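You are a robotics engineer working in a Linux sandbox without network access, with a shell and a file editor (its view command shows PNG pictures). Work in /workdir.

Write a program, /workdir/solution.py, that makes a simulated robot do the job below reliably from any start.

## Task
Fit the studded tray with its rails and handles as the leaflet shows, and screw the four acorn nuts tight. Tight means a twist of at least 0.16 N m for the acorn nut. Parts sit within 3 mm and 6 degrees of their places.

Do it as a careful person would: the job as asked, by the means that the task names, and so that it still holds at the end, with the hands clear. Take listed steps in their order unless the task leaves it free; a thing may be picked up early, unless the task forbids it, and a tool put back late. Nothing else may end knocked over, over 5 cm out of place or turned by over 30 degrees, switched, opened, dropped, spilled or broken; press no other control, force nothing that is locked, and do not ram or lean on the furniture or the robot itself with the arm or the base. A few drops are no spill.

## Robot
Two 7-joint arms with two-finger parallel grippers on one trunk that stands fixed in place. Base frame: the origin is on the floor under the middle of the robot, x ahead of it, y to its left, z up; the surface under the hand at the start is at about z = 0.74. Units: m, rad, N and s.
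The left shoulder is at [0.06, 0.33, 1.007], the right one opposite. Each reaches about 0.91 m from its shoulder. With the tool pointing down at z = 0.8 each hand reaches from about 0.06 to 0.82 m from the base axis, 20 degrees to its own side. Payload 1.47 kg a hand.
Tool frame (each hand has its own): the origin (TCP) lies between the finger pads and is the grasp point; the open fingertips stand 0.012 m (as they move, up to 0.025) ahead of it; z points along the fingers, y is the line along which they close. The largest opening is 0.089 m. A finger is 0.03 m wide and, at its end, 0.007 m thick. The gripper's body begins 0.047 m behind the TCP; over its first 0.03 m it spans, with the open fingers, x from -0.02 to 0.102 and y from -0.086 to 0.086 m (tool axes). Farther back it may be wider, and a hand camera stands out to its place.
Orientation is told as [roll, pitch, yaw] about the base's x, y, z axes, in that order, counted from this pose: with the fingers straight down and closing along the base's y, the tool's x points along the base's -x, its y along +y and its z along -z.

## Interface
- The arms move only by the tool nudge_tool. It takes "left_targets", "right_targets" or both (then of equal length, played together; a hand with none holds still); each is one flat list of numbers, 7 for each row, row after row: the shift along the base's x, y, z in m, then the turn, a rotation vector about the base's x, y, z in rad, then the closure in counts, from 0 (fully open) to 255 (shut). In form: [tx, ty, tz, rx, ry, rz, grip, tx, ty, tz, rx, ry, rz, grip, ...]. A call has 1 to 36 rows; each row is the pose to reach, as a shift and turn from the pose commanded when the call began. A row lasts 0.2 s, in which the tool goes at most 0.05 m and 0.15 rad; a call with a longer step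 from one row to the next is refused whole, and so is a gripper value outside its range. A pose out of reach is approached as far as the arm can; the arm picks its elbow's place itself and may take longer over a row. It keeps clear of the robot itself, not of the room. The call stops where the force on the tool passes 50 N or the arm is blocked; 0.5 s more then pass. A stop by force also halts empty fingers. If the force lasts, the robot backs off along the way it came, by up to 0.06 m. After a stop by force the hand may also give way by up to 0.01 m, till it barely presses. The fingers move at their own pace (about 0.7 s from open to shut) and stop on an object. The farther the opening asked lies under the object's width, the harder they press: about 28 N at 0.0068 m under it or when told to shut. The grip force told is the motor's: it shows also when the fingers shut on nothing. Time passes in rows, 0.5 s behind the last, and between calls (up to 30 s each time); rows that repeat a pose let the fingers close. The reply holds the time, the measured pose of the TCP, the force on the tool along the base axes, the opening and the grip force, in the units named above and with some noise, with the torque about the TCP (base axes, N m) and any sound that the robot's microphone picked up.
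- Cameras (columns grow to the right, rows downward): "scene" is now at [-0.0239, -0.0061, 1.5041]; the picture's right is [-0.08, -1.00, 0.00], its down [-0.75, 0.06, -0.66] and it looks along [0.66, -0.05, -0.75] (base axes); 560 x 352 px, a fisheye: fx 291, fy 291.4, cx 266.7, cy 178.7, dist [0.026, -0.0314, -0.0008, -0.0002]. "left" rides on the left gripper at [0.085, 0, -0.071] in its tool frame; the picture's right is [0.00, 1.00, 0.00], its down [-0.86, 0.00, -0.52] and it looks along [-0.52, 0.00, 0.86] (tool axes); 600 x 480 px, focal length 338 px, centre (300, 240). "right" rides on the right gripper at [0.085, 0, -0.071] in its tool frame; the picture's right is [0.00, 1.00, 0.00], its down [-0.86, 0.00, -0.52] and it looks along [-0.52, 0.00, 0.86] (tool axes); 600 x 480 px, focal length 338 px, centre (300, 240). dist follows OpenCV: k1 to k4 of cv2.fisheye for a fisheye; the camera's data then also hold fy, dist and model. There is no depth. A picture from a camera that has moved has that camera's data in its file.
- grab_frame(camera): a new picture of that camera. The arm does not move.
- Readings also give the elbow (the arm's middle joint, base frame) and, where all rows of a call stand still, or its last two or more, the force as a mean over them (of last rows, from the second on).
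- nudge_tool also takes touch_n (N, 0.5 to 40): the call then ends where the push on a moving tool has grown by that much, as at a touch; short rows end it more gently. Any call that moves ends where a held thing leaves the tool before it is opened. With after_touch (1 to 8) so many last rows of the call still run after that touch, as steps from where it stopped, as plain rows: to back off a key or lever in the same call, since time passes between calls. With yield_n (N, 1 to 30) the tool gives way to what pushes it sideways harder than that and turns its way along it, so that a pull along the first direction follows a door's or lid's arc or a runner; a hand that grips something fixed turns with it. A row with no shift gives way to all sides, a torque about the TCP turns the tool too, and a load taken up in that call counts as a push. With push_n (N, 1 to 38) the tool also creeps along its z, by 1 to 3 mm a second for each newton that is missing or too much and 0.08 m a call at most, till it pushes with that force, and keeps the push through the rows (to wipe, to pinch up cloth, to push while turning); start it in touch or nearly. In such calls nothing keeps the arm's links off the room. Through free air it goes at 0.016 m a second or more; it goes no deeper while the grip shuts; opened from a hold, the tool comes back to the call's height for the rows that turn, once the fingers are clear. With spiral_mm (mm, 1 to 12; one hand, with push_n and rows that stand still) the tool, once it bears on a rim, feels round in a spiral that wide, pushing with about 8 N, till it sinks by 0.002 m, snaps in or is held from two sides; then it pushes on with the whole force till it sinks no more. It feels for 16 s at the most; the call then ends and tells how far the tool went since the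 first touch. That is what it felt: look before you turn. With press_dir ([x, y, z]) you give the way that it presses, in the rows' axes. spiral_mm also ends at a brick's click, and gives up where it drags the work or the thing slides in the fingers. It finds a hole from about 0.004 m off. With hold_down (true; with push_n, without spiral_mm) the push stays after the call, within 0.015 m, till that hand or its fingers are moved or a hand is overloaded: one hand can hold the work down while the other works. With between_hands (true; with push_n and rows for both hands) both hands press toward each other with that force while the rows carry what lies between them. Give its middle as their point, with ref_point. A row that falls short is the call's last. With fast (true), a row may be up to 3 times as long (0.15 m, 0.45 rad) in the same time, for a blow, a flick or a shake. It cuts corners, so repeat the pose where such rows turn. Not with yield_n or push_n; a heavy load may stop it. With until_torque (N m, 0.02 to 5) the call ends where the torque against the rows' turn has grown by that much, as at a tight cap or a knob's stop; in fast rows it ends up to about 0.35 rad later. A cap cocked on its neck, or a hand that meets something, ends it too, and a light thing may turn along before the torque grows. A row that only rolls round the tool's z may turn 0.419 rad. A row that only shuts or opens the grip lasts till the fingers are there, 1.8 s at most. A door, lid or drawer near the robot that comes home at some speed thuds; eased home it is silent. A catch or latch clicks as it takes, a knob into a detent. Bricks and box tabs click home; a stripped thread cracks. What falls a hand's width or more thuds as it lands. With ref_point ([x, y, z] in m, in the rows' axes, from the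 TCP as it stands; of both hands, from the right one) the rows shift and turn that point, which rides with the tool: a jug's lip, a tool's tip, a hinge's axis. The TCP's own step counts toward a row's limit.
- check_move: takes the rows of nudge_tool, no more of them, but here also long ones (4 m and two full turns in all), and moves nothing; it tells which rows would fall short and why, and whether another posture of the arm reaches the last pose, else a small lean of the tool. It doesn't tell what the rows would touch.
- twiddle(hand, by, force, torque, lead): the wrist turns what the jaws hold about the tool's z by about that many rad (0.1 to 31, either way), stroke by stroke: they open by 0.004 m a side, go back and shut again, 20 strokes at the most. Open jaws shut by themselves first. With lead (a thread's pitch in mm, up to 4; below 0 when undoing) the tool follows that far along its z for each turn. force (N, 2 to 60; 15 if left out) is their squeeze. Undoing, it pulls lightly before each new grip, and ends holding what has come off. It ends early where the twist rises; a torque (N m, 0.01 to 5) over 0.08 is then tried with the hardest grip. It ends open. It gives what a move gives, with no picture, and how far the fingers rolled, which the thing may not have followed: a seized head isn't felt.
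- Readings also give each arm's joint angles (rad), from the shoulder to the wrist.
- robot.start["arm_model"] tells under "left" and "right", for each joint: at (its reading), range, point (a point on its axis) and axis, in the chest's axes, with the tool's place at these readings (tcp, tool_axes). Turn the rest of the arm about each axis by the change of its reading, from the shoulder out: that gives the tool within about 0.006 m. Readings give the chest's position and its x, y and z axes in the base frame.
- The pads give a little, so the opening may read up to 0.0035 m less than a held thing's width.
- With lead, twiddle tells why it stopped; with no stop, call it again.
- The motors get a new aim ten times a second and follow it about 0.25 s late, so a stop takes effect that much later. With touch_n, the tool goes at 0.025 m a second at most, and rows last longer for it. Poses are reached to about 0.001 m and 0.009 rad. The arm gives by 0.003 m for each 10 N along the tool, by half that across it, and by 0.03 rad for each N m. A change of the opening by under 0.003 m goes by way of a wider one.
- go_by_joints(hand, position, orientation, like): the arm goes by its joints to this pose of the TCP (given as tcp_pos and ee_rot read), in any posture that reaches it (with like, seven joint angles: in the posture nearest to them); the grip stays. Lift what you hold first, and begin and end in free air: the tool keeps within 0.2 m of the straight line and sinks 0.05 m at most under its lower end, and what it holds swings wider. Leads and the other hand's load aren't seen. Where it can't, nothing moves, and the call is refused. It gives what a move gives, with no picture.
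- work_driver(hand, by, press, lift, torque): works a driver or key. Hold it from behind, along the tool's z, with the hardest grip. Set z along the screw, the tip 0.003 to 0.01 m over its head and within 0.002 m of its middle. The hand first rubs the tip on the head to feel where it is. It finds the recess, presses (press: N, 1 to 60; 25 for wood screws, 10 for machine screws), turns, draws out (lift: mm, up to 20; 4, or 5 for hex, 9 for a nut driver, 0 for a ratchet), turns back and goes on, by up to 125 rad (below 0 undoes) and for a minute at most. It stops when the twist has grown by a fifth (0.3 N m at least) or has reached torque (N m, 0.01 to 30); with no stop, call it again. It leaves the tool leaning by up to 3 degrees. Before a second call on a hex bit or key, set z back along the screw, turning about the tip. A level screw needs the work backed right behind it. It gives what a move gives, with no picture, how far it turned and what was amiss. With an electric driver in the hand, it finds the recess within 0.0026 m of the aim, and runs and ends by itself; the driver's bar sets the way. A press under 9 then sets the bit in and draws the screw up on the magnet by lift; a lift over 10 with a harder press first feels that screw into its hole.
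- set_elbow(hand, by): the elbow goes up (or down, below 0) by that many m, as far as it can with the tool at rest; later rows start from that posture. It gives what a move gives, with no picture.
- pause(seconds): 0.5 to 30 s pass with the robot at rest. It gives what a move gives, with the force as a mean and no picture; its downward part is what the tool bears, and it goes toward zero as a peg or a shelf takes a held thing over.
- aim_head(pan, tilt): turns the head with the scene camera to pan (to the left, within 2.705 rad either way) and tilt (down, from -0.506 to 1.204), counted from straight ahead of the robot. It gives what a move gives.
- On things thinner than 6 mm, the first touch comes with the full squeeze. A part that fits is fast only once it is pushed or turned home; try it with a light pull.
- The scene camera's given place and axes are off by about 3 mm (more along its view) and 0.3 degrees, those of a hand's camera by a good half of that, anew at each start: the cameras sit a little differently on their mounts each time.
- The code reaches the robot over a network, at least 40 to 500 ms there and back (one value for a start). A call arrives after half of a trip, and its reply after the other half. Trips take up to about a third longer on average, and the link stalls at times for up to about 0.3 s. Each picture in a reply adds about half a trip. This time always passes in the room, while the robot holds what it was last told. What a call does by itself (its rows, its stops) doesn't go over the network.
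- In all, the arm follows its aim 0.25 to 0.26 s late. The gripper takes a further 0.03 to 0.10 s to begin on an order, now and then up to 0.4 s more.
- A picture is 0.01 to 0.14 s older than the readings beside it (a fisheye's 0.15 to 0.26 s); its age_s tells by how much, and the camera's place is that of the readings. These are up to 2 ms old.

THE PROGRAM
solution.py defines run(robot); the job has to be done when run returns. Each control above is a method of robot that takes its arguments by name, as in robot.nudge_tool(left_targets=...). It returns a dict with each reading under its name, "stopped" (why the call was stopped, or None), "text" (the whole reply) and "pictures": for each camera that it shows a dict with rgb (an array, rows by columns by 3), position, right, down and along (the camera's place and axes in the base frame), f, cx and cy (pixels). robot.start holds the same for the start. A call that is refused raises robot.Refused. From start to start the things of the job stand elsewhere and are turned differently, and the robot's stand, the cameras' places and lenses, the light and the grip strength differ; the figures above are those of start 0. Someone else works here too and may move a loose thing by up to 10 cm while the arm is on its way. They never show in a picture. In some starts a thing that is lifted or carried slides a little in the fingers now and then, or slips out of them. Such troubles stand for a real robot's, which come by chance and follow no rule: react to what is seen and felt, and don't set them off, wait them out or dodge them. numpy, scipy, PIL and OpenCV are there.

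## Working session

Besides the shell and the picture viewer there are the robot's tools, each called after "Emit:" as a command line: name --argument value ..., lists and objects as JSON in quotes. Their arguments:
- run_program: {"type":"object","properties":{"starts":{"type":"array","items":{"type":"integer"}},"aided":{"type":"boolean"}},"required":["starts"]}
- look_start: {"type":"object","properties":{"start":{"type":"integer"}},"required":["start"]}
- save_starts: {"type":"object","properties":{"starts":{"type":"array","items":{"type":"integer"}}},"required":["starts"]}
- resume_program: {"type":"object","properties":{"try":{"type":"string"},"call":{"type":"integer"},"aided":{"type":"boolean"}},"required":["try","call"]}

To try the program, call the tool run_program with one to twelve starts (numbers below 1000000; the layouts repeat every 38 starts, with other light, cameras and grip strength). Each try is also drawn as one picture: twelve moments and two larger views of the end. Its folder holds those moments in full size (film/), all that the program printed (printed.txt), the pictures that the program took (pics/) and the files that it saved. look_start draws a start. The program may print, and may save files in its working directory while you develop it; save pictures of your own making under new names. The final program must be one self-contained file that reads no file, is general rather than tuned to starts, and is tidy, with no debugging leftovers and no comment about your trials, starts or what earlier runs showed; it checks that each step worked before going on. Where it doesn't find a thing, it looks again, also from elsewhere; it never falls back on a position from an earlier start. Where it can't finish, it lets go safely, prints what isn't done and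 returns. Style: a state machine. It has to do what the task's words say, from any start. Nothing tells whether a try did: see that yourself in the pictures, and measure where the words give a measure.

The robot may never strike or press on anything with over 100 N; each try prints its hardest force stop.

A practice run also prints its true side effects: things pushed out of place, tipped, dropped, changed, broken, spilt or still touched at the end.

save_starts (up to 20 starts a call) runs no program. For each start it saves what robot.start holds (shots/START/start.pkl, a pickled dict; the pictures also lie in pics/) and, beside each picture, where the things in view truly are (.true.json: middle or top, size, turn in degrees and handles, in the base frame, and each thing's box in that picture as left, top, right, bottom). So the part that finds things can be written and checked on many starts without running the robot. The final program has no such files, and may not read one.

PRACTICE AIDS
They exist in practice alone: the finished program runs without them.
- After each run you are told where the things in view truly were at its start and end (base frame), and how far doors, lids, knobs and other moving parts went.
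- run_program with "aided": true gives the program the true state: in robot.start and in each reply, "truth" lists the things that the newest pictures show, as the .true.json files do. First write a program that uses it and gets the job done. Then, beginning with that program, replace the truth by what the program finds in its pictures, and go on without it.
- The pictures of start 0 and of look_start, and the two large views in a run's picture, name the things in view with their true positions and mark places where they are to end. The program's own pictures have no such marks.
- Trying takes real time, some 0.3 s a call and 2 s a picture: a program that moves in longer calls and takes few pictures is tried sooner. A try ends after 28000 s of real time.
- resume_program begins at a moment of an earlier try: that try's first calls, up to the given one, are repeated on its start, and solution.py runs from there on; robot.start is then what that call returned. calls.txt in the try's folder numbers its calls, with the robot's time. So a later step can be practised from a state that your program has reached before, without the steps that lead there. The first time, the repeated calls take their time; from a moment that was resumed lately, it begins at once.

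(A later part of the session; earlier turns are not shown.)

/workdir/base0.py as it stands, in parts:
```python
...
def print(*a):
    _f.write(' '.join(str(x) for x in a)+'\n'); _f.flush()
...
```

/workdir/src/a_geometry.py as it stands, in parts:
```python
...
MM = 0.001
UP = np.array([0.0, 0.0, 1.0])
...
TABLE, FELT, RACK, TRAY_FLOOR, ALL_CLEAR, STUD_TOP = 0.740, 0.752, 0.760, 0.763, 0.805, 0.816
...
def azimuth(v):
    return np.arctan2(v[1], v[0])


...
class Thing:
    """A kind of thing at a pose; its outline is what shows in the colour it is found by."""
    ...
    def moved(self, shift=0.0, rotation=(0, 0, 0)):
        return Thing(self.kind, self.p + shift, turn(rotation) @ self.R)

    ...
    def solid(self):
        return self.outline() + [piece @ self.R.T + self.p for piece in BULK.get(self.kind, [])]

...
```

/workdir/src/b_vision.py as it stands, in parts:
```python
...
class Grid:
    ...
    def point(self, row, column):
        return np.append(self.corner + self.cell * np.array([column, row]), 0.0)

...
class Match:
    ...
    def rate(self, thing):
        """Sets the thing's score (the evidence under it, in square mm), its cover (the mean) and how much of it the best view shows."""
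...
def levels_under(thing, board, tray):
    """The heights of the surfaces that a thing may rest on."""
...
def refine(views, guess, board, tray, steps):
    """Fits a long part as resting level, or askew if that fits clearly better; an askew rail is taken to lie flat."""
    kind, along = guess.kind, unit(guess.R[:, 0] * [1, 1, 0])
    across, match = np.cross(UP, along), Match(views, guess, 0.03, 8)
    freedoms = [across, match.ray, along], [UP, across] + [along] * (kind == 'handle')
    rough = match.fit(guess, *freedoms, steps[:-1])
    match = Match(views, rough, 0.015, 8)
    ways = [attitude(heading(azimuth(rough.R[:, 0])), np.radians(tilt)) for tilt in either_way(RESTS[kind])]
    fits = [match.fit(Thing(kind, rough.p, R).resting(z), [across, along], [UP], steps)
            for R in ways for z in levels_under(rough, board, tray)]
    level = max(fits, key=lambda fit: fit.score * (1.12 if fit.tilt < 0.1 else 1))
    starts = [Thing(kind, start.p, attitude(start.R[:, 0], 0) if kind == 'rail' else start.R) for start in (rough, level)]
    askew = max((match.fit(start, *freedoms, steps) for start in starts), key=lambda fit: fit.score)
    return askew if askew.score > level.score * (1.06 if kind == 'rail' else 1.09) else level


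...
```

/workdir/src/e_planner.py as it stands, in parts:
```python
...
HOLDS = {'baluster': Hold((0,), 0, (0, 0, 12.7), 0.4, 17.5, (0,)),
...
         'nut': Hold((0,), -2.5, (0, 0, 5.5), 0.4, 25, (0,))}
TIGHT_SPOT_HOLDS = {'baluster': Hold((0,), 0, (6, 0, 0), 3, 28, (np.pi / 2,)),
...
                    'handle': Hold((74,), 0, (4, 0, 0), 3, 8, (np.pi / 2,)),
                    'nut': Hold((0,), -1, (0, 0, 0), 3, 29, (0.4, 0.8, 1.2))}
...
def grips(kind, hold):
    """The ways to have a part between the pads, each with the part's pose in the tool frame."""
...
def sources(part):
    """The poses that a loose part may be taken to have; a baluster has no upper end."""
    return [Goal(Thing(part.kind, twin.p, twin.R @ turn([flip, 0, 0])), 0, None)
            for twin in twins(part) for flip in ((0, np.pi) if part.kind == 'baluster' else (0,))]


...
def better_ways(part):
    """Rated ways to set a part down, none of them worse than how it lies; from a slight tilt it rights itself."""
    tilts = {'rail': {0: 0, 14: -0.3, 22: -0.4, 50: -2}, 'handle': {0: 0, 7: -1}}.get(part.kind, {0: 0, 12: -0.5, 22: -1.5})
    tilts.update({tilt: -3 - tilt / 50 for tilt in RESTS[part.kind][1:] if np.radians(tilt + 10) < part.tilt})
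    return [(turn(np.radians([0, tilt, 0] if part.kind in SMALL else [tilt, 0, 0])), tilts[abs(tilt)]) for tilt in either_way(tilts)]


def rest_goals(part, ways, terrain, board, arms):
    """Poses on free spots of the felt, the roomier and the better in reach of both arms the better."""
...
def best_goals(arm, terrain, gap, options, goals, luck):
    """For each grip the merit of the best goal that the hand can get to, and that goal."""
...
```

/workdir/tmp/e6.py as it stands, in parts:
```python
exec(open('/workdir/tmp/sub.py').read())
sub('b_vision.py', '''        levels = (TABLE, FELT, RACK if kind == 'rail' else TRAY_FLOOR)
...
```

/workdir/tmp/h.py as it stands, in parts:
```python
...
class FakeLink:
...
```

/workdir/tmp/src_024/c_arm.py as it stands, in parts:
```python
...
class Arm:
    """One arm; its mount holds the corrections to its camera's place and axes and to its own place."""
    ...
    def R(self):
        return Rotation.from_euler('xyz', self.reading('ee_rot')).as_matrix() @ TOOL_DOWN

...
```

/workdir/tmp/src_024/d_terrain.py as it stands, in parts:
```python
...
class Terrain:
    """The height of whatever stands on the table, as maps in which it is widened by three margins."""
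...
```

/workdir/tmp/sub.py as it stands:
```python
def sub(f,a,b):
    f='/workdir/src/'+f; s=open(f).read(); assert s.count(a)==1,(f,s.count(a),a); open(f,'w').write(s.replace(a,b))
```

```bash
cd /workdir; cat src/c_arm.py src/d_terrain.py src/e_planner.py; cat build.sh; cat tmp/w1.py; cat tmp/all1.txt
```

```text
# ---------------------------------------------------------------- the arms

class Link:
    """The robot with its latest readings."""

    def __init__(self, robot):
        self.robot, self.state = robot, robot.start

    def call(self, control, **arguments):
        try:
            reply = getattr(self.robot, control)(**arguments)
        except self.robot.Refused as refusal:
            raise Trouble(f'{control} was refused: {refusal}') from refusal
        if 'left_tcp_pos' in reply:
            self.state = reply
        trace(self, control, arguments, reply)  #DEV
        return reply


class Arm:
    """One arm; its mount holds the corrections to its camera's place and axes and to its own place."""

    OPEN = 0.089
    UPPER, FORE, FORE_DIP, WRIST_OUT, WRIST_BACK = 0.2977, 0.351, 0.222, 0.076, 0.247

    def __init__(self, link, name):
        self.link, self.name, self.side = link, name, 1 if name == 'left' else -1
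        self.shoulder = np.add(link.state['chest position'], link.state['arm_model'][name]['point'][0])
        self.mount, self.gap = np.zeros(9), self.OPEN

    def reading(self, key):
        return np.array(self.link.state[f'{self.name}_{key}'], float)

    @property
    def p(self):
        return self.reading('tcp_pos') + self.mount[6:]

    @property
    def R(self):
        return Rotation.from_euler('xyz', self.reading('ee_rot')).as_matrix() @ TOOL_DOWN

    @property
    def width(self):
        return float(self.reading('gripper_width'))

    @property
    def holding(self):
        return self.width > self.gap + 4 * MM

    def posture(self, p, R):
        """For tool poses, with the elbow up: the wrist's place, the bend and roll there, and the hand's twist."""
        x, z = R[..., 0], R[..., 2]
        out = unit((p - self.shoulder) * [1, 1, 0])
        for _ in range(4):
            wrist = p - self.WRIST_BACK * z - self.WRIST_OUT * out
            along = unit(wrist - self.shoulder)
            stretch = np.clip(dot(wrist - self.shoulder, along), 0.1, self.UPPER + self.FORE - 1e-4)[..., None]
            dip = np.arccos((stretch ** 2 + self.FORE ** 2 - self.UPPER ** 2) / (2 * stretch * self.FORE)) + self.FORE_DIP
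            fore = np.cos(dip) * along - np.sin(dip) * square_to(UP, along)
            out = square_to(fore, z)
        twist = np.arctan2(dot(np.cross(out, x), z), dot(out, x))
        return wrist, angle_between(fore, z), angle_between(out, square_to(UP, fore)), twist

    def ease(self, p, R):
        """How far inside its limits the arm is at tool poses: 1 is comfortable, below 0 out of reach."""
        wrist, bend, roll, twist = self.posture(p, R)
        stretch = np.linalg.norm(wrist - self.shoulder, axis=-1)
        elbow_room = np.linalg.norm((np.array([wrist, p]) - self.shoulder * [1, -1, 1])[..., :2], axis=-1).min(axis=0)
        margins = [(0.638 - stretch) / 0.05, (stretch - 0.2) / 0.05, (2.65 - abs(twist)) / 0.4, (bend - 0.2) / 0.5,
                   (2.3 - bend) / 0.3, (1.9 - roll) / 0.5, (wrist[..., 0] - 0.14) / 0.05, (wrist[..., 2] - 0.83) / 0.02,
                   (self.side * wrist[..., 1] + 0.2) / 0.05, (elbow_room - 0.27) / 0.05]
        return np.minimum(np.min(margins, axis=0), 1.0)

    def route(self, *waypoints, step=0.04, swing=0.13):
        """Row poses through the waypoints; the hand turns the way round that keeps it off its stop."""
        p0, R0 = self.p, self.R
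        joint = -self.side * self.reading('joint angles')[6]
        twist = joint + wrap(self.posture(p0, R0)[3] - joint)
        poses = []
        for p1, R1 in waypoints:
            tip = lean(R0[:, 2], R1[:, 2])
            roll = rotvec((turn(tip) @ R0).T @ R1)[2]
            goal = self.posture(p1, R1)[3]
            if apart(p0, p1) > 0.05 or abs(roll) > 0.5:
                roll += 2 * np.pi * np.round((goal - twist - roll) / (2 * np.pi))
                twist = goal
            count = int(max(np.linalg.norm(p1 - p0) / step, np.hypot(roll, np.linalg.norm(tip)) / swing)) + 1
            poses += [(p0 + s * (p1 - p0), turn(s * tip) @ R0 @ turn(s * roll * UP)) for s in np.arange(1, count + 1) / count]
            p0, R0 = p1, R1
        return poses

    def play(self, poses, gaps=None, **options):
        """One call of rows; returns why it stopped, if it did."""
        gaps = gaps or [self.gap] * len(poses)
        self.gap, p0, R0 = gaps[-1], self.p, self.R
        rows = [[*(p - p0), *rotvec(R @ R0.T), np.clip(255 * (1 - gap / self.OPEN), 0, 255)] for (p, R), gap in zip(poses, gaps)]
        return self.link.call('nudge_tool', **{f'{self.name}_targets': np.ravel(rows).tolist()}, **options)['stopped']

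    def follow(self, poses):
        for k in range(0, len(poses), 20):
            lead = self.route(poses[k], step=0.048, swing=0.145)
            stopped = 'it is far off its way' if len(lead) > 6 else self.play(lead + (poses + poses[-1:])[k + 1:k + 21])
            if stopped:
                raise Trouble(f'the {self.name} arm was stopped: {stopped}')
        if np.linalg.norm(self.p - poses[-1][0]) > 0.02:
            raise Trouble(f'the {self.name} arm fell short')

    def go(self, *waypoints):
        self.follow(self.route(*waypoints))

    def settle(self, p, R, within=0.7 * MM):
        for _ in range(4):
            slant = np.linalg.norm(rotvec(R @ self.R.T))
            if apart(self.p, p) < within and abs(self.p[2] - p[2]) < 3 * within and slant < 7 * within:
                return
            self.play(self.route((p, R)))
        if np.linalg.norm(self.p - p) > 3 * MM:
            raise Trouble(f'the {self.name} arm cannot hold its pose')

    def creep(self, p, R, force):
        """Goes straight to a pose, slowly; tells whether a touch ended the move."""
        return bool(self.play(self.route((p, R), step=max(0.005, np.linalg.norm(p - self.p) / 35)), touch_n=force))

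    def lower(self, z):
        return self.creep(np.append(self.p[:2], z), self.R, 2.5)

    def press(self, poses):
        """Presses lightly down while passing over the poses; returns how far the hand sank."""
        z = self.p[2]
        self.play([(np.append(p[:2], z), R) for p, R in poses], push_n=4, press_dir=[0, 0, -1])
        return z - self.p[2]

    def grip(self, gap):
        self.play([(self.p, self.R)], [gap])

    def look(self):
        view = View(self.link.call('grab_frame', camera=self.name)['pictures'][self.name], self)  #DEV
        view.truth, view.read = TRUTH[0], {k: v for k, v in self.link.state.items() if k.startswith(('left_', 'right_', 'clock'))}  #DEV
        return view  #DEV
        return View(self.link.call('grab_frame', camera=self.name)['pictures'][self.name], self)

    @property
    def parking(self):
        return np.array([0.46, 0.55 * self.side, 1.03]), tool_axes(0.3 * self.side)

    def raise_elbow(self):
        """Brings an elbow that has swung aside back up; an arm that has swung right over starts again from its parking pose."""
        for _ in range(2):
            if abs(self.reading('joint angles')[2]) > 0.6:
                self.link.call('set_elbow', hand=self.name, by=0.2)
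        joints = self.reading('joint angles')
        if abs(joints[2]) > 1.5 or abs(joints[4]) > 2.3 or joints[5] < 0:
            note('  UNTANGLE', joints)  #DEV
            p, R = self.parking
            self.play(self.route((np.append(self.p[:2], max(self.p[2], p[2])), self.R)))
            self.link.call('go_by_joints', hand=self.name, position=p.tolist(), like=[0, 0.2, 0, 1.7, 0, 1.4, 0],
                           orientation=Rotation.from_matrix(R @ TOOL_DOWN).as_euler('xyz').tolist())


# ---------------------------------------------------------------- keeping clear

def skin(pieces, spacing):
    """Points all over the surfaces of convex pieces."""
    points = []
    for piece in pieces:
        for corners in piece[ConvexHull(piece, qhull_options='QJ').simplices]:
            n = int(2 * np.linalg.norm(corners - np.roll(corners, 1, 0), axis=1).max() / spacing) + 1
            points.append(np.array([(i, j, n - i - j) for i in range(n + 1) for j in range(n + 1 - i)]) @ corners / n)
    points = np.vstack(points)
    kept = np.unique(np.round(points / spacing), axis=0, return_index=True)[1]
    return np.vstack([points[kept], *pieces])


@functools.lru_cache
def gripper_skin(gap_mm):
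    """Points on the corners of the fingers, all over them, and on the body."""
    pieces = gripper(gap_mm * MM)
    return np.vstack(pieces[:4]), skin(pieces[:4], 6 * MM), skin(pieces[4:], 18 * MM)


def hidden(heights, target, directions):
    """Whether a map of heights hides the target from the given directions."""
    sight = target + np.multiply.outer(np.linspace(0.025, 0.1, 30), directions)
    return np.any(sight[..., 2] < SPACE.lookup(heights, sight), axis=0)


class Terrain:
    """The height of whatever stands on the table, as maps in which it is widened by three margins."""

    def __init__(self, clutter, things):
        heights = np.zeros(SPACE.size[::-1], np.float32)
        for piece in sorted((piece for thing in things for piece in thing.solid()), key=lambda piece: piece[:, 2].max()):
            fill(heights, [SPACE.cells(piece)], piece[:, 2].max())
        self.tight = np.maximum(cv2.dilate(heights, disc(3)), clutter)
        self.roomy, self.wide = (cv2.dilate(np.maximum(heights, clutter), disc(size)) for size in (11, 21))

    def clearance(self, points, p, R, heights, floor=0.0):
        """How far each of the points that ride with the poses stays above a map, and above a floor."""
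        placed = np.float32(points) @ np.float32(np.swapaxes(R, -1, -2)) + np.float32(p[..., None, :])
        return placed[..., 2] - np.maximum(SPACE.lookup(heights, placed), floor)

    def crowding(self, p, R, gap):
        """How tight a spot the open hand is in: 0 with room all round, infinite where it would touch."""
        corners, fingers, body = gripper_skin(round(gap / MM))
        crowding = np.full(len(p), np.inf)
        clear = np.arange(len(p))
        for points, heights, margin in ((corners, self.tight, MM), (body, self.wide, 2 * MM), (fingers, self.tight, MM)):
            clear = clear[self.clearance(points, p[clear], R[clear], heights).min(axis=-1) > margin]
        crowding[clear] = 2 * np.cbrt(np.mean(self.clearance(fingers, p[clear], R[clear], self.roomy) < MM, axis=-1))
        crowding[clear] += np.clip(0.3 - 20 * self.clearance(body, p[clear], R[clear], self.wide).min(axis=-1), 0, 1)
        return crowding

    def headroom(self, p, R, gap, load=(), floor=ALL_CLEAR):
        """How far a travelling hand with its load stays above all things, and above a floor that allows for unseen ones."""
        corners, fingers, body = gripper_skin(round(gap / MM))
        return self.clearance(np.vstack([corners, fingers[::4], body, *load]), p, R, self.wide, floor).min(axis=-1)

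    def travel(self, arm, p, R, load=()):
        """Takes the hand to the pose by the lowest easy way, leaning or upright: on one level, or with a load on a ramp."""
        if np.linalg.norm(p - arm.p) + np.linalg.norm(R - arm.R) < 0.03:
            return
        floor, climb = (TABLE, 8 * MM) if load else (ALL_CLEAR, 0)
        headroom = self.headroom(arm.p, arm.R, arm.gap, load, floor)
        if headroom < 2 * MM:
            arm.go((arm.p + (0.015 - headroom) * UP, arm.R))
        arm.raise_elbow()
        direct = arm.route((p, R), step=0.01, swing=0.03)
        middle, slant = direct[len(direct) // 2]
        upright = arm.route((middle, turn(lean(slant[:, 2], -UP)) @ slant), (p, R), step=0.01, swing=0.03)
        ways = []
        for route, pull in itertools.product((direct, upright), (0, 0.05, 0.1, 0.2, -0.08)):
            places, axes = map(np.array, zip((arm.p, arm.R), *route))
            if len(places) > 12:
                places += pull * np.sin(np.linspace(0, np.pi, len(places)))[:, None] * unit((arm.shoulder - places) * [1, 1, 0])
            steps = np.arange(len(places))[:, None]
            needs = places[:, 2] + 0.015 - self.headroom(places, axes, arm.gap, load, np.minimum(floor + climb * steps, ALL_CLEAR))
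            levels = np.max(needs - climb * np.maximum(abs(steps - steps.T) - 2, 0), axis=1)
            places[:, 2] = np.maximum(places[:, 2], levels)
            ease = np.minimum(arm.ease(places, axes), 0.4)
            ways.append((ease.min() + ease.mean() - 3 * levels.mean() - abs(pull) - 0.003 * len(places), list(zip(places, axes))))
        way = max(ways, key=lambda rated: rated[0])[1]
        rise = [way[0]] * 2 * bool(way[0][0][2] > arm.p[2] + 0.002)
        descent = [way[-1], (p, R)] * bool(way[-1][0][2] > p[2] + 0.002)
        arm.go(*rise, *way[:0:-4][::-1], *descent)

    def viewpoint(self, arm, target, distance, dislike):
        """An easy, near pose whose camera has the target in sight, or None.

        dislike rates the direction from the target to the camera, and the hand's twist, in rows of travel.
        """
        leans = [(0.0, 0.0)] + list(itertools.product((0.22, 0.44, 0.66, 0.85), circle(12)))
        tilts = np.array([turn(slant * heading(bearing + np.pi / 2)) for slant, bearing in leans])
        R = (tilts[:, None] @ np.array([tool_axes(side, 0.43) for side in circle(16)])).reshape(-1, 3, 3)
        back = np.repeat(tilts[..., 2], 16, axis=0)
        p = target + distance * back - R @ [0.085, 0, -0.071]
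        ease, twist = arm.ease(p, R), arm.posture(p, R)[3]
        swing = np.hypot(twist - arm.posture(arm.p, arm.R)[3], angle_between(R[..., 2], arm.R[:, 2]))
        rows = np.maximum(np.linalg.norm(p - arm.p, axis=1) / 0.04, swing / 0.13)
        cost = rows + dislike(back, twist) + 30 * hidden(self.roomy, target, back) + 30 * np.maximum(0.6 - ease, 0)
        cost[(ease < 0.1) | (self.headroom(p, R, arm.gap) < 0.02)] = np.inf
        return (p[cost.argmin()], R[cost.argmin()]) if cost.min() < np.inf else None


# ---------------------------------------------------------------- choosing grips and places

Hold = collections.namedtuple('Hold', 'xs z half inset width rolls')
Grip = collections.namedtuple('Grip', 'held merit lean width')
Goal = collections.namedtuple('Goal', 'thing merit seat')
Plan = collections.namedtuple('Plan', 'merit arm gap grip source goal')

HOLDS = {'baluster': Hold((0,), 0, (0, 0, 12.7), 0.4, 17.5, (0,)),
         'rail': Hold((0, 30, 52, 70, 88), 0, (6, 0, 0), 1.5, 13, (0, 0.25, 0.35, 0.45)),
         'handle': Hold((0,), 38.3, (6, 0, 0), 3, 15.5, (0, 0.25, 0.5, 0.8, 1.1, 1.4, 1.6, 1.9, 2.2, 2.5, 2.8, 3.05)),
         'nut': Hold((0,), -2.5, (0, 0, 5.5), 0.4, 25, (0,))}
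TIGHT_SPOT_HOLDS = {'baluster': Hold((0,), 0, (6, 0, 0), 3, 28, (np.pi / 2,)),
                    'rail': Hold((0, 30, 52, 88), 0, (6, 0, 0), 3, 8, (np.pi / 2,)),
                    'handle': Hold((74,), 0, (4, 0, 0), 3, 8, (np.pi / 2,)),
                    'nut': Hold((0,), -1, (0, 0, 0), 3, 29, (0.4, 0.8, 1.2))}
SWING = 0.6


@functools.lru_cache
def grips(kind, hold):
    """The ways to have a part between the pads, each with the part's pose in the tool frame."""
    pitches = np.arange(-20, 21) * 0.15 if kind in SMALL else np.arange(-4, 5) * 0.2
    found = []
    for x, pitch, roll in itertools.product(either_way(hold.xs), pitches, either_way(hold.rolls)):
        R = (turn([roll, 0, 0]) @ turn([0, pitch, 0]) @ TOOL_DOWN).T
        for depth, offset in itertools.product((0.5, 2, 3.5, 5, 6.5, 8, 11), (0, 4, -4, 8, -8)):
            place = np.array([offset, 0, 25 - depth]) * MM
            contacts = place / MM + np.outer((-1, 0, 1), R @ hold.half)
            inset = np.median(np.minimum(25 - contacts[:, 2], 15 - abs(contacts[:, 0])))
            if inset > (3 if roll else hold.inset):
                merit = 0.2 * min(inset, 7 if kind == 'handle' else 5) - 0.02 * (abs(offset) + abs(x) + depth)
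                held = Thing(kind, place - R @ [x, 0, hold.z] * MM, R)
                found.append(Grip(held, merit - 0.5 * np.hypot(np.sin(pitch) if roll else pitch, roll), (pitch, roll), hold.width * MM))
    return found


def fitting_grips(kind):
    """The grips to fit a part in: a rail flat and near its middle, a nut nearly straight with the fingertips above its foot."""
    options = grips(kind, HOLDS[kind])
    if kind == 'rail':
        return [grip for grip in options if not grip.lean[1] and abs(grip.held.p[0]) < 0.061]
    if kind == 'nut':
        return [grip._replace(merit=-8 * abs(grip.lean[0])) for grip in options
                if abs(grip.lean[0]) < 0.35 and abs(grip.held.local(25 * MM * UP) + 6 * MM * UP).max() < 1.2 * MM]
    return options


def twins(thing, count=24):
    """The poses in which a thing looks the same."""
    spins = circle(count if thing.kind in SMALL else 2)
    return [Thing(thing.kind, thing.p, thing.R @ turn(UP * spin)) for spin in spins]


def sources(part):
    """The poses that a loose part may be taken to have; a baluster has no upper end."""
    return [Goal(Thing(part.kind, twin.p, twin.R @ turn([flip, 0, 0])), 0, None)
            for twin in twins(part) for flip in ((0, np.pi) if part.kind == 'baluster' else (0,))]


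def seat_goals(tray, seats):
    """Poses on the studs; a baluster may be let go above its seat, a nut is rated in the middle of a late stroke."""
    goals = []
    for seat in seats:
        thing = SEATS[seat].carried(tray.p, tray.R)
        for lift in {'baluster': (0, 0.012, 0.025), 'nut': (0.002,)}.get(thing.kind, (0,)):
            goals += [Goal(twin, -30 * lift, seat) for twin in twins(thing.moved(UP * lift), 2 if thing.kind == 'nut' else 16)]
    return goals


def better_ways(part):
    """Rated ways to set a part down, none of them worse than how it lies; from a slight tilt it rights itself."""
    tilts = {'rail': {0: 0, 14: -0.3, 22: -0.4, 50: -2}, 'handle': {0: 0, 7: -1}}.get(part.kind, {0: 0, 12: -0.5, 22: -1.5})
    tilts.update({tilt: -3 - tilt / 50 for tilt in RESTS[part.kind][1:] if np.radians(tilt + 10) < part.tilt})
    return [(turn(np.radians([0, tilt, 0] if part.kind in SMALL else [tilt, 0, 0])), tilts[abs(tilt)]) for tilt in either_way(tilts)]


def rest_goals(part, ways, terrain, board, arms):
    """Poses on free spots of the felt, the roomier and the better in reach of both arms the better."""
    kind, grid = part.kind, Grid(board.p, (0.2, 0.32), 4 * MM)
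    points = grid.points() + FELT * UP
    free = np.all(np.abs(board.local(points)[..., :2]) < [0.2, 0.32], axis=-1) & (SPACE.lookup(terrain.tight, points) < FELT + MM)
    room = cv2.distanceTransform(np.uint8(free), cv2.DIST_L2, 5) * grid.cell
    shared = np.minimum(*(arm.ease(points + 0.08 * UP, tool_axes(0)) for arm in arms))
    merit = 25 * np.minimum(room, 0.06) + np.clip(shared, -2, 0.6)
    merit[(room < 0.022) | np.any(np.abs(board.local(points)[..., :2]) > [0.155, 0.275], axis=-1)] = -np.inf
    axes = [(turn(UP * yaw) @ R, rating) for R, rating in ways for yaw in circle(12)]
    toppling = 6 * MM * (kind == 'rail' and part.tilt > 1)
    shapes = [(Thing(kind, -R[:, 2] * HOLDS[kind].z * MM, R).resting(toppling), rating) for R, rating in axes]
    bodies = [np.vstack([np.linspace(piece[0], piece[-1], 12) for piece in shape.solid()] + shape.solid()) for shape, _ in shapes]
    goals = []
    while merit.max() > -np.inf and len(goals) < 6 * len(shapes):
        cell = np.unravel_index(merit.argmax(), merit.shape)
        goals += [Goal(shape.moved(points[cell]), merit[cell] + rating, None) for (shape, rating), body in zip(shapes, bodies)
                  if np.all(np.abs(SPACE.lookup(terrain.wide, body + points[cell]) - FELT) < MM)]
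        merit[np.linalg.norm(points - points[cell], axis=-1) < 0.05] = -np.inf
    return [goal for goal in goals if apart(goal.thing.p, part.p) > 0.04 or abs(goal.thing.tilt - part.tilt) > 0.4]


def footing(tray, board):
    """How far inside the board's edges each stud stands, and with it the foot below it."""
    return np.min([0.18, 0.3] - np.abs(board.local(STUDS @ tray.R.T + tray.p)[:, :2]), axis=1)


def safer_footing(tray, board, terrain):
    """The worst placed stud, and the shift of it that best brings the tray onto the board without pushing anything."""
    corner = tray.R @ STUDS[footing(tray, board).argmin()]
    rim = tray.local(skin(tray.outline(), 5 * MM))

    def merit(shift):
        spin = np.cross(corner, shift) / (2 * corner @ corner)
        moved = tray.moved(shift - np.cross(spin, corner), spin)
        pushing = np.count_nonzero(SPACE.lookup(terrain.roomy, rim @ moved.R.T + moved.p) > FELT + MM)
        return min(footing(moved, board).min(), 0.012) - 0.15 * np.linalg.norm(shift) - 3 * MM * pushing ** 0.5

    return tray.p + corner, max((reach * heading(way) for reach in np.arange(0, 0.045, 0.004) for way in circle(24)), key=merit)


def best_goals(arm, terrain, gap, options, goals, luck):
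    """For each grip the merit of the best goal that the hand can get to, and that goal."""
    merit = np.array([goal.merit for goal in goals]) + luck * np.random.rand(len(options), len(goals))
    R = np.array([goal.thing.R for goal in goals]) @ np.array([grip.held.R.T for grip in options])[:, None]
    places = np.array([goal.thing.p for goal in goals]) + 0 * merit[..., None]
    p = places - dot(R, np.array([grip.held.p for grip in options])[:, None, None])
    live = R[..., 2, 2] < 0.1
    screwing = goals[0].thing.kind == 'nut' and goals[0].seat is not None
    ease = np.ones_like(merit)
    for swing, back in ((SWING, 0), (-SWING, 0), (SWING, 0.02)) if screwing else ((0, 0), (0, 0.02)):
        swung = turn(swing * UP)
        hand = places[live] + (p - places - back * R[..., 2])[live] @ swung.T + 2 * back * UP
        ease[live] = np.minimum(ease[live], arm.ease(hand, swung @ R[live]))
        live &= ease > 0
    merit = np.where(live, merit + np.minimum(ease, 0.7), -np.inf)
    best, chosen = np.full(len(options), -np.inf), np.zeros(len(options), int)
    while True:
        rows = np.flatnonzero(merit.max(axis=1) > best)
        if not len(rows):
            return best, [goals[k] for k in chosen]
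        columns = merit[rows].argmax(axis=1)
        rated = merit[rows, columns] - terrain.crowding(p[rows, columns], R[rows, columns], gap)
        chosen[rows] = np.where(rated > best[rows], columns, chosen[rows])
        best[rows], merit[rows, columns] = np.maximum(best[rows], rated), -np.inf


def plan_move(part, options, goals, arms, terrain, luck):
    """The best way for one of the arms, the first if it does as well, to take the part to one of the goals."""
    plans = []
    for spare in (8 * MM, 4 * MM):
        gap = options[0].width + spare
        for preference, arm in enumerate(arms if goals and not plans else ()):
            merits, starts = best_goals(arm, terrain, gap, options, sources(part), luck)
            picks = sorted(((merit + grip.merit - 0.2 * preference, grip, start.thing)
                            for merit, grip, start in zip(merits, options, starts) if merit > -np.inf), key=lambda pick: -pick[0])
            for k in range(0, len(picks), 60):
                if picks[k][0] + max(goal.merit for goal in goals) + 0.7 > max([plan.merit for plan in plans], default=-np.inf):
                    ends = zip(*best_goals(arm, terrain, gap, [grip for _, grip, _ in picks[k:k + 60]], goals, luck))
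                    plans += [Plan(merit + more, arm, gap, grip, start, goal)
                              for (merit, grip, start), (more, goal) in zip(picks[k:], ends) if more > -np.inf]
    return max(plans, key=lambda plan: plan.merit, default=None)


def plan_step(part, seats, board, tray, arms, terrain, luck):
    """A move to a seat; failing that, to a better way up or a better place; failing that, out of a tight spot."""
    kind, plan = part.kind, None
    if seats and (kind != 'nut' or part.tilt < 0.1):
        plan = plan_move(part, fitting_grips(kind), seat_goals(tray, seats), arms, terrain, luck)
    same_ways = [(source.thing.R, 0) for source in sources(part)]
    for holds, ways in itertools.product((HOLDS, TIGHT_SPOT_HOLDS), (better_ways(part), same_ways)):
        if not plan:
            plan = plan_move(part, grips(kind, holds[kind]), rest_goals(part, ways, terrain, board, arms), arms, terrain, luck)
    return plan
#!/bin/bash
# ./build.sh dev : with logging;  ./build.sh : final
cd /workdir
if [ "$1" = dev ]; then cat src/[a-z]_*.py src/dev.py $2 > solution.py; else cat src/[a-z]_*.py | grep -v '#DEV$' > solution.py; fi
python -m py_compile solution.py && wc -l solution.py
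exec(open('/workdir/tmp/h.py').read())
def note(*a): pass
import os
def survey(run,name):
    D,V=saved_views(run,name); clock=D[-1]['read']['clock']
    S,H=pk(f'/workdir/runs/{run}/states.pkl'); s=[x for x in S if x['clock']>=clock and not x['stale']]
    s=s[0] if s else S[-1]
    T=lambda t:Thing(*t[:3]); b,tr=T(s['board']),T(s['tray'])
    for v in V:
        m=dict(s['arms'])[v.arm.name]; v.place(m)
    truth=[]
    for d in D:
        for t in d['truth']:
            if not any(u['name']==t['name'] and apart(u['centre'],t['centre'])<0.008 for u in truth): truth.append(t)
    known=[SEATS[k].carried(tr.p,tr.R) for k in s['filled']]
    return V,b,tr,known,truth
def surveys(run): return [os.path.basename(f)[:3] for f in sorted(glob.glob(f'/workdir/runs/{run}/*_survey.pkl'))]
def judge(F,truth,known):
    T=[t for t in truth if KIND.get(t['name']) in('baluster','nut','rail','handle') and not any(k.kind==KIND[t['name']] and np.linalg.norm(centre(k)-t['centre'])<0.008 for k in known)]
    used=set(); out=[]; lo=1
    for f in F:
        k=min(range(len(T)),key=lambda k:apart(T[k]['centre'],centre(f))) if T else None
        if k is not None and apart(T[k]['centre'],centre(f))<0.012 and k not in used:
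            used.add(k); t=T[k]; lo=min(lo,f.in_sight)
            if KIND[t['name']]!=f.kind or abs(np.degrees(f.tilt)-t['tilt'])>8 and not(f.kind in('rail','baluster') and abs(180-np.degrees(f.tilt)-t['tilt'])<8): out.append('WRONG %s t%.0f c%.2f for %s t%.0f'%(f.kind,np.degrees(f.tilt),f.cover,t['name'],t['tilt']))
        else: out.append('EXTRA %s c%.2f s%.2f (%.3f %.3f)'%(f.kind,f.cover,f.in_sight,*f.p[:2]))
    out+=['MISSED %s %s t%.0f'%(t['name'],t['centre'],t['tilt']) for k,t in enumerate(T) if k not in used]
    return 'n=%d min sight %.2f '%(len(F),lo)+' | '.join(out)
if __name__=='__main__':
  for run in sys.argv[1:]:
    run,_,only=run.partition(':')
    if not surveys(run): continue
    V,b,*_=survey(run,surveys(run)[0]); find_clutter(V,b); FX=find_clutter.fixtures
    for name in surveys(run):
        if only and name not in only.split(','): continue
        V,b,tr,known,truth=survey(run,name); t0=time.time()
        F=find_parts(V,b,tr,find_clutter(V,b,FX),known)
        print(run,name,'%.0fs'%(time.time()-t0),judge(F,truth,known),flush=True)
020_start0 001 31s n=12 min sight 1.00 
020_start1 001 32s n=12 min sight 1.00 
020_start13 001 49s n=12 min sight 1.00 
020_start22 001 50s n=12 min sight 1.00 
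020_start30 001 48s n=12 min sight 1.00 
020_start8 001 48s n=12 min sight 1.00 
020_start8 050 27s n=6 min sight 1.00 
020_start30 017 33s n=9 min sight 1.00 
020_start8 066 10s n=3 min sight 1.00 
020_start8 069 13s n=3 min sight 1.00 
020_start8 073 14s n=3 min sight 1.00 
021_start44 001 40s n=12 min sight 1.00 WRONG nut t0 c0.87 for acorn nut t135
020_start8 081 11s n=2 min sight 1.00 
020_start8 085 12s n=2 min sight 1.00 
020_start8 090 17s n=1 min sight 1.00 MISSED brass baluster [0.31, 0.026, 0.768] t2 | MISSED brass baluster [0.325, 0.168, 0.769] t2 | MISSED arched handle [0.315, 0.098, 0.815] t2 | MISSED acorn nut [0.323, 0.169, 0.813] t2
021_start44 002 34s n=13 min sight 1.00 EXTRA baluster c0.35 s0.66 (0.888 0.297)
020_start8 094 12s n=1 min sight 0.93 WRONG baluster t0 c0.72 for acorn nut t2 | MISSED brass baluster [0.309, 0.026, 0.768] t2 | MISSED brass baluster [0.325, 0.168, 0.769] t2 | MISSED arched handle [0.315, 0.098, 0.815] t2 | MISSED acorn nut [0.323, 0.169, 0.813] t2
020_start8 095 12s n=1 min sight 0.64 WRONG baluster t90 c0.81 for acorn nut t2 | MISSED brass baluster [0.309, 0.026, 0.768] t2 | MISSED brass baluster [0.325, 0.168, 0.769] t2 | MISSED arched handle [0.315, 0.098, 0.815] t2 | MISSED acorn nut [0.323, 0.169, 0.813] t2
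020_start8 096 14s n=1 min sight 0.79 WRONG nut t90 c0.71 for acorn nut t2 | MISSED brass baluster [0.309, 0.026, 0.768] t2 | MISSED brass baluster [0.325, 0.168, 0.769] t2 | MISSED arched handle [0.315, 0.098, 0.815] t2 | MISSED acorn nut [0.323, 0.169, 0.813] t2
020_start8 097 9s n=1 min sight 0.74 WRONG nut t90 c0.75 for acorn nut t2 | MISSED brass baluster [0.309, 0.026, 0.768] t2 | MISSED brass baluster [0.325, 0.168, 0.769] t2 | MISSED arched handle [0.315, 0.098, 0.815] t2 | MISSED acorn nut [0.323, 0.169, 0.813] t2
021_start46 001 39s n=12 min sight 1.00 
020_start8 098 12s n=1 min sight 0.65 WRONG baluster t90 c0.77 for acorn nut t2 | MISSED brass baluster [0.309, 0.026, 0.768] t2 | MISSED brass baluster [0.325, 0.168, 0.769] t2 | MISSED arched handle [0.315, 0.098, 0.815] t2 | MISSED acorn nut [0.323, 0.169, 0.813] t2
021_start46 002 38s n=12 min sight 1.00 
021_start46 052 9s n=1 min sight 1.00 
021_start47 001 36s n=12 min sight 1.00 
021_start48 001 26s n=12 min sight 1.00 
021_start50 001 26s n=12 min sight 1.00 
021_start48 017 28s n=9 min sight 1.00 
021_start50 002 31s n=13 min sight 1.00 EXTRA baluster c0.33 s0.64 (0.776 0.183)
021_start50 039 9s n=4 min sight 0.87 WRONG nut t134 c0.42 for acorn nut t90
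021_start50 063 7s n=1 min sight 0.89 WRONG nut t134 c0.42 for acorn nut t90
021_start50 064 6s n=2 min sight 1.00 EXTRA baluster c0.23 s0.64 (0.776 0.181)
021_start52 001 26s n=12 min sight 1.00 
```

```bash
cd /workdir; sed -n 125,200p src/b_vision.py; cat src/dev.py; cat tmp/s6.py; cat lg.sh; cat tmp/jobs.txt | cut -c1-60
```

```text
SPACE = Grid((0.6, 0.0), (0.5, 0.8), MM)


# ---------------------------------------------------------------- finding things

COLOURS = {'board': 'felt', 'tray': 'other', 'barrel': 'other', 'tumbler': 'other'}


class Match:
    """Compares a thing's outline with the evidence near a place, in the nearest views that show it."""

    def __init__(self, views, thing, slack, count=6):
        self.patches = []
        points = np.vstack(thing.outline())
        for view in sorted(views, key=lambda view: np.linalg.norm(thing.p - view.position)):
            pixel = np.linalg.norm(thing.p - view.position) / view.f
            pixels = view.project(points)
            low = np.int32(np.maximum(pixels.min(0) - slack / pixel, 0))
            high = np.int32(np.minimum(pixels.max(0) + slack / pixel, view.seen.shape[::-1]))
            area = np.s_[low[1]:high[1], low[0]:high[0]]
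            if len(self.patches) < count and min(high - low) > slack / pixel and view.seen[area].mean() > 0.15:
                zoom = int(np.clip(400 / np.sqrt(np.prod(high - low)), 1, 3))
                colour, seen = view.layers[COLOURS.get(thing.kind, 'brass')], view.seen[area]
                layers = cv2.resize(cv2.merge([colour[area] * seen, seen]), None, fx=zoom, fy=zoom)
                self.patches.append((view, low, zoom, layers, (pixel / zoom / MM) ** 2))
        self.ray = unit(sum((unit(view.position - thing.p) for view, *_ in self.patches), 0.01 * UP))

    def rate(self, thing):
        """Sets the thing's score (the evidence under it, in square mm), its cover (the mean) and how much of it the best view shows."""
        sums, outline, thing.in_sight = np.zeros(2), thing.outline(), 0.0
        points, cuts = np.vstack(outline), np.cumsum([len(piece) for piece in outline[:-1]], dtype=int)
        for view, low, zoom, layers, scale in self.patches:
            mask = fill(np.zeros(layers.shape[:2], np.uint8), np.split((view.project(points) - low + 0.5) * zoom - 0.5, cuts), 1)
            means = np.array(cv2.mean(layers, mask)[:2])
            sums += means * cv2.countNonZero(mask) * scale
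            thing.in_sight = max(thing.in_sight, means[1])
        thing.score, thing.cover = sums[0], sums[0] / (sums[1] + 100)
        return thing

    def fit(self, thing, shifts, turns, steps):
        """Climbs by shifts along, and turns about, the given directions, in shrinking steps of so many mm."""
        best = self.rate(thing)
        points = np.vstack(thing.outline()) - thing.p
        moves = [(np.array(way), 0 * UP) for way in shifts]
        moves += [(0 * UP, axis / (0.7 * np.linalg.norm(np.cross(points, axis), axis=1).max())) for axis in turns]
        for step in steps:
            for _ in range(12):
                before = best
                for shift, rotation in moves:
                    for d in (step * MM, -step * MM):
                        trial = self.rate(best.moved(d * shift, d * rotation))
                        if trial.score > best.score:
                            best = trial
                            break
                if best is before:
                    break
        return best


SMALL = ('baluster', 'nut')
RESTS = {'baluster': (0, 90), 'nut': (0, 52, 90, 134), 'rail': (0, 90), 'handle': (0, 92), 'tray': (0,), 'board': (0,)}


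def rests(kind, step, tilts=None):
    """The ways a thing can stand or lie, about step rad apart in yaw."""
    for tilt in np.radians(tilts or RESTS[kind]):
        one_way = kind in SMALL and not tilt
        span = 2 * np.pi if tilt and kind in ('nut', 'handle') else np.pi
        for yaw in [0.0] if one_way else np.arange(0, span - 1e-6, span / round(span / step)):
            yield turn(UP * yaw) @ turn([0, tilt, 0] if kind in SMALL else [tilt, 0, 0])


def skeleton(thing):
    """Points along the middle lines of a thing's pieces."""
    ends = [np.mean(np.split(piece, 2), axis=1) for piece in thing.outline()]


import pickle, time  #DEV
np.set_printoptions(precision=4, suppress=True, linewidth=200)  #DEV
LOG = open('log.txt', 'w')  #DEV
def note(*a): LOG.write(' '.join(('%.4f' % x) if isinstance(x, float) else str(x) for x in a) + '\n'); LOG.flush()  #DEV
COUNT = [0]; TRUTH = [[]]; KEPT = [0]  #DEV
NAMES = {'baluster': 'brass baluster', 'nut': 'acorn nut', 'rail': 'side rail', 'handle': 'arched handle', 'tray': 'studded tray'}  #DEV
def trace(link, control, arguments, reply):  #DEV
    COUNT[0] += 1  #DEV
    if 'truth' in reply: TRUTH[0] = reply['truth']  #DEV
    extra = {a: b for a, b in reply.items() if not a.startswith(('left_', 'right_', 'chest', 'head', 'stops so far', 'stopped in', 'left joints', 'right joints')) and a not in ('text', 'clock', 'truth', 'pictures', 'stopped')}  #DEV
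    if control == 'grab_frame': return  #DEV
    h = 'left' if 'left_targets' in arguments or arguments.get('hand') == 'left' else 'right'  #DEV
    if control == 'set_elbow': extra = {}  #DEV
    if extra or reply['stopped'] and not ('touch_n' in arguments or 'until_torque' in arguments):  #DEV
        note('   #%d' % COUNT[0], control[:5], reply['clock'], h[0], reply[h + '_tcp_pos'], 'F', reply[h + '_contact_force'], 'T', reply[h + '_wrist_torque'], 'w', reply[h + '_gripper_width'], (reply['stopped'] or '').replace('the force on the tool changed by as much as was asked', 'touch')[:70], ('EXTRA ' + str(extra)[:200]) if extra else '', reply[h + '_joint angles'] if extra else '')  #DEV
def pack(view, **more):  #DEV
    pic = dict(view.picture); pic['rgb'] = cv2.imencode('.jpg', pic['rgb'], [cv2.IMWRITE_JPEG_QUALITY, 98, cv2.IMWRITE_JPEG_SAMPLING_FACTOR, cv2.IMWRITE_JPEG_SAMPLING_FACTOR_444])[1]  #DEV
    return dict(pic=pic, hand=view.arm.name, truth=view.truth, mount=view.arm.mount.copy(), read=view.read, **more)  #DEV
def keep(tag, views, **more):  #DEV
    KEPT[0] += 1; note('  kept %03d_%s' % (KEPT[0], tag), 'call', COUNT[0])  #DEV
    pickle.dump([pack(v, tag=tag, **more) for v in views], open('%03d_%s.pkl' % (KEPT[0], tag), 'wb'))  #DEV
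def true_one(thing):  #DEV
    c = thing.p + thing.R[:, 2] * 0.021 * (thing.kind in ('handle', 'tray'))  #DEV
    T = [t for t in TRUTH[0] if t['name'] == NAMES[thing.kind]]  #DEV
    return c, min(T, key=lambda t: np.linalg.norm(c - t['centre']), default=None)  #DEV
def error(thing):  #DEV
    c, t = true_one(thing)  #DEV
    return 'err %.1f %.1f %.1f tilt %d' % (*((c - t['centre']) / MM), t['tilt']) if t else ''  #DEV
def log_held(job, view):  #DEV
    arm = job.arm; thing = job.held.carried(arm.p, arm.R); m = Match([view], thing, 0.015)  #DEV
    across = unit(np.cross(arm.R[:, 1], m.ray)); fit = m.fit(thing, [across, arm.R[:, 1]], [], (2, 1, 0.5, 0.25)); c, t = true_one(thing)  #DEV
    note('  held %.2f %.2f' % (thing.cover, fit.cover), 'fit', (fit.p - thing.p) @ arm.R / MM, 'true', ((t['centre'] - c) @ arm.R / MM, t['tilt']) if t else '', arm.width, arm.reading('contact_force'), arm.reading('joint angles'))  #DEV
def dump(job):  #DEV
    flat = lambda t: t and (t.kind, t.p, t.R, t.cover)  #DEV
    STATES.append(dict(call=COUNT[0], board=flat(job.board), tray=flat(job.tray), loose=[flat(t) for t in job.loose], filled=set(job.filled), slack=set(job.slack), unchecked=set(job.unchecked), stale=job.stale, clock=job.link.state['clock'], arms=[(a.name, a.mount.copy()) for a in job.arms]))  #DEV
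    pickle.dump((STATES, cv2.imencode('.png', np.uint8(np.clip((job.clutter - TABLE) * 500 + 0.5, 0, 255)))[1]), open('states.pkl', 'wb'))  #DEV
STATES = []  #DEV
def log_confirm(job, views, seat, part):  #DEV
    empty = [Match(views, t, 0.015).rate(t).cover for t in job.seated([k for k, x in enumerate(SEATS) if x.kind == part.kind and k not in job.filled])]  #DEV
    note('  confirm', part.kind, seat, '%.2f' % part.cover, error(part), 'empty', np.round(empty, 2))  #DEV
    keep('confirm', views, part=(part.kind, part.p, part.R))  #DEV

def log_nut(job, latest):  #DEV
    job.arm.look(); goal = job.plan.goal.thing  #DEV
    T = [t for t in TRUTH[0] if t['name'] == 'acorn nut' and apart(t['centre'], goal.p) < 0.01]  #DEV
    note('  twists', np.round(latest, 2), 'G %.1f' % job.arm.reading('grip_force'), 'yaw %.1f z %.4f' % (T[0]['yaw'], T[0]['centre'][2]) if T else '')  #DEV
# find parts in a saved survey and plan for the long ones that are due
exec(open('/workdir/tmp/w1.py').read().split("if __name__")[0])
L=FakeLink(); arms=[Arm(L,'left'),Arm(L,'right')]
import os
for spec in sys.argv[1:]:
    run,name,kind=spec.split(':'); f=f'/workdir/tmp/found_{run}_{name}.pkl'
    if not os.path.exists(f):
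        V,b,*_=survey(run,'001'); find_clutter(V,b); FX=find_clutter.fixtures
        V,b,tr,known,truth=survey(run,name); H=find_clutter(V,b,FX); F=find_parts(V,b,tr,H,known)
        pickle.dump(([(t.kind,t.p,t.R) for t in [b,tr]+F],[(t.kind,t.p,t.R) for t in known],np.float16(H-TABLE)),open(f,'wb'))
    T,K,H=pk(f); H=np.float32(H)+np.float32(TABLE); b,tr,*F=[Thing(*t) for t in T]; known=[Thing(*t) for t in K]
    seats=[k for k,x in enumerate(SEATS) if x.kind==kind and not any(t.kind==kind and np.linalg.norm(t.p-x.carried(tr.p,tr.R).p)<0.002 for t in known)]
    for part in [t for t in F if t.kind==kind]:
        t0=time.time(); ter=Terrain(H,[b,tr]+[t for t in F if t is not part]+known); pl=plan_step(part,seats,b,tr,arms,ter,0.01)
        print(spec,part.p,'tilt %.0f'%np.degrees(part.tilt),'%.0fs'%(time.time()-t0),pl and (pl.arm.name,'%.2f'%pl.merit,'gap %.1f'%(pl.gap*1000),np.array(pl.grip.lean),pl.grip.held.p*1000,pl.goal.seat,pl.goal.thing.p,round(np.degrees(pl.goal.thing.tilt))),flush=True)
#!/bin/bash
# lg.sh RUN FROM_CLOCK TO_CLOCK [grep -v pattern]
awk -v a=$2 -v b=$3 '/^==/{t=$3} t>=a && t<=b' /workdir/runs/$1/log.txt | grep -v -e kept -e '== choose' -e "${4:-zzzz}" | sed -e 's/; the commanded.*//' -e 's/stopped in row/row/' -e 's/ ([a-z]* hand)//' -e 's/  */ /g' -e 's/0000 / /g' -e 's/array//' -e 's/\([0-9]\.[0-9][0-9][0-9][0-9]\)[0-9]*/\1/g' | cut -c1-200
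020_start0:001
020_start1:001
020_start13:001
020_start22:001
020_start30:001,017
020_start8:001,050,066,069,073,081,085,090,094,095,096,097,0
021_start44:001,002
021_start46:001,002,052
021_start47:001
021_start48:001,017
021_start50:001,002,039,063,064,065,074
021_start52:001,002,009,012,033,034,035,036,037,038,039,040,
021_start53:001,002,017
021_start57:001,017
021_start58:001,020,027,028,029,030,031,032,033,034,035,036,
021_start64:001,002,050
021_start70:001
021_start74:001,017,018,061,062,065,067,068,070,071,072,073
022_start53:001,002,030,043,046
022_start70:001,053
023_start11:001,028,079
023_start16:001,004,006,041,054,055,056,057,058,059,060,061,
023_start18:001,043
023_start21:001
023_start24:001,028,052
023_start25:001
023_start3:001,054,056
023_start44:001,002,025,026
023_start50:001,002,009,016,064
023_start7:001,008,010,021,052
023_start74:001,017
024_start27:001,020,022,025,032,035,038,045,048,055,058,065,
024_start28:001,020,022,025,027
024_start29:001,020,022,025,032,034,037,040,042,049,052,058,
024_start33:001,018,025,027,030,037,040,044,047,049,055,056,
024_start34:001,020,023,030,033,035,038,045,048,055,058,067,
024_start35:001,023,032,037,041,049,054,063,068,077,089
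024_start37:001,008,010,025,028,035,037,040,043,050,053,060,
024_start44:001,002,021,024
024_start52:001,002,018,027,030,037,040,047,054,057,064,065,
024_start58:001,012,014,022,033,036,037,038,039
```

```bash
cd /workdir; export OMP_NUM_THREADS=1; cat > tmp/s7.py <<'EOF'
exec(open('/workdir/tmp/w1.py').read().split("if __name__")[0])
L=FakeLink(); arms=[Arm(L,'left'),Arm(L,'right')]
T,K,H=pk('/workdir/tmp/found_024_start58_036.pkl'); H=np.float32(H)+np.float32(TABLE); b,tr,*F=[Thing(*t) for t in T]; known=[Thing(*t) for t in K]
print('board',b.p,np.degrees(azimuth(b.R[:,0])),'tray',tr.p,np.degrees(azimuth(tr.R[:,0])))
for f in F: print(f.kind,f.p,np.degrees(azimuth(f.R[:,0])),np.degrees(f.tilt))
for part in [t for t in F if t.kind=='rail']:
    ter=Terrain(H,[b,tr]+[t for t in F if t is not part]+known)
    for holds in HOLDS,TIGHT_SPOT_HOLDS:
        opts=grips('rail',holds['rail'])
        for arm in arms:
            m,s=best_goals(arm,ter,opts[0].width+0.004,opts,sources(part),0.01)
            print(part.p,arm.name,len(opts),np.sum(m>-np.inf))
    print(len(rest_goals(part,better_ways(part),ter,b,arms)))
im=np.uint8(np.clip((Terrain(H,[b,tr]+F+known).tight-TABLE)*3000,0,255))
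cv2.imwrite('/workdir/tmp/v.png',im[400:1200,200:900].T[::-1,::-1])
EOF
python tmp/s7.py
```

```text
board [0.6665 0.026  0.752 ] 1.1884116487358405 tray [0.6369 0.0252 0.763 ] 91.17793308662147
rail [0.742  0.0993 0.7612] -110.30118955104322 3.813928829729607
rail [0.5346 0.1077 0.7647] -1.9577645355818696 10.121689985583389
handle [0.5598 0.3855 0.744 ] -152.97208493178601 0.0
handle [ 0.6409 -0.1648  0.756 ] 1.519314913103454 0.0
nut [ 0.6565 -0.227   0.767 ] 0.0 0.0
nut [ 0.471 -0.102  0.755] 0.0 0.0
nut [ 0.5955 -0.293   0.755 ] 0.0 0.0
nut [ 0.519  -0.1455  0.767 ] 0.0 0.0
[0.742  0.0993 0.7612] left 13662 0
[0.742  0.0993 0.7612] right 13662 0
[0.742  0.0993 0.7612] left 2926 0
[0.742  0.0993 0.7612] right 2926 0
126
[0.5346 0.1077 0.7647] left 13662 1632
[0.5346 0.1077 0.7647] right 13662 1205
[0.5346 0.1077 0.7647] left 2926 0
[0.5346 0.1077 0.7647] right 2926 0
126
```

View /workdir/tmp/v.png

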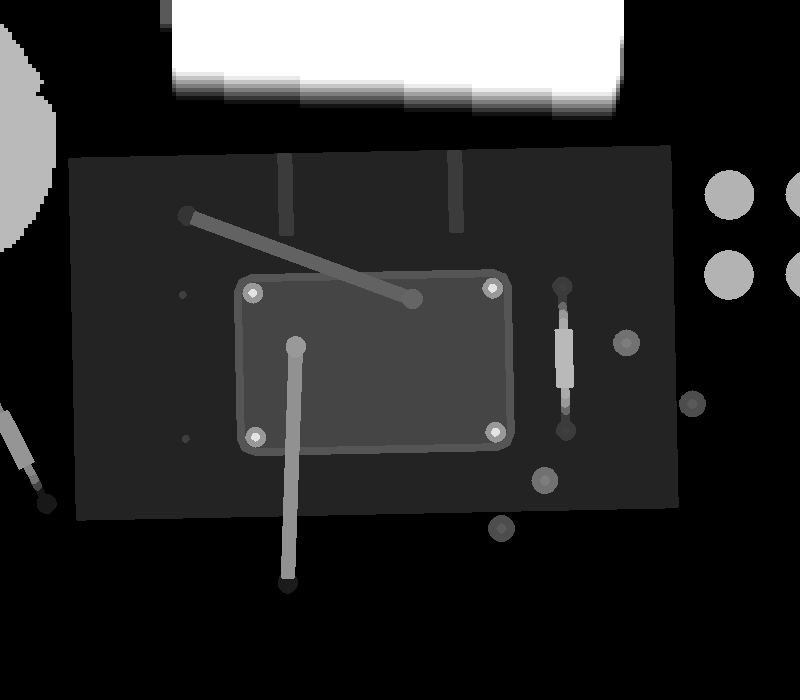

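```bash
cd /workdir; export OMP_NUM_THREADS=1; python - <<'EOF'
exec(open('/workdir/tmp/sub.py').read())
sub('b_vision.py','''    return askew if askew.score > level.score * (1.06 if kind == 'rail' else 1.09) else level
''','''    if askew.score < level.score * (1.06 if kind == 'rail' else 1.09):
        return level
    lowest = Thing('nut', min(np.vstack(askew.solid()), key=lambda point: point[2]))
    return match.rate(askew.moved(UP * np.clip(min(levels_under(lowest, board, tray)) - askew.foot, 0, 5 * MM)))
''')
EOF
rm tmp/found_024_start58_036.pkl; python tmp/s6.py 024_start58:036:rail; wc -l tmp/all1.txt
```

```text
024_start58:036:rail [0.7421 0.099  0.7622] tilt 3 6s ('left', '0.35', 'gap 17.0', array([0.  , 0.25]), array([-26. ,   0. ,  21.5]), None, array([0.6105, 0.21  , 0.758 ]), 14)
024_start58:036:rail [0.5341 0.1075 0.7662] tilt 10 1s ('left', '1.62', 'gap 21.0', array([-0.2,  0. ]), array([29.402 ,  0.    , 14.0399]), 4, array([0.5649, 0.0237, 0.795 ]), 0)
40 tmp/all1.txt
```

```bash
cd /workdir; export OMP_NUM_THREADS=1; pkill xargs; pkill -f w1.py; sleep 1; cp tmp/all1.txt tmp/all1a.txt; grep 024_ tmp/jobs.txt > tmp/jobs2.txt; cat >> tmp/jobs2.txt <<'EOF'
021_start53:001,017
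021_start57:001,017
021_start58:001,020,027,036
021_start64:001,002,050
021_start70:001
021_start74:001,017,018,061
022_start53:001,030
023_start11:001,028
023_start16:001,004,041,054
023_start18:001
023_start21:001
023_start24:001,028
023_start25:001
023_start3:001
023_start44:001,002,025,026
023_start50:001,009,016
023_start7:001,008,021
023_start74:001,017
EOF
python - <<'EOF'
print(sum(len(l.split(':')[1].split(',')) for l in open('/workdir/tmp/jobs2.txt')))
EOF
nohup xargs -a tmp/jobs2.txt -P2 -n1 python tmp/w1.py > tmp/all2.txt 2>&1 &
sleep 570; wc -l tmp/all2.txt
```

```text
162
45 tmp/all2.txt
```

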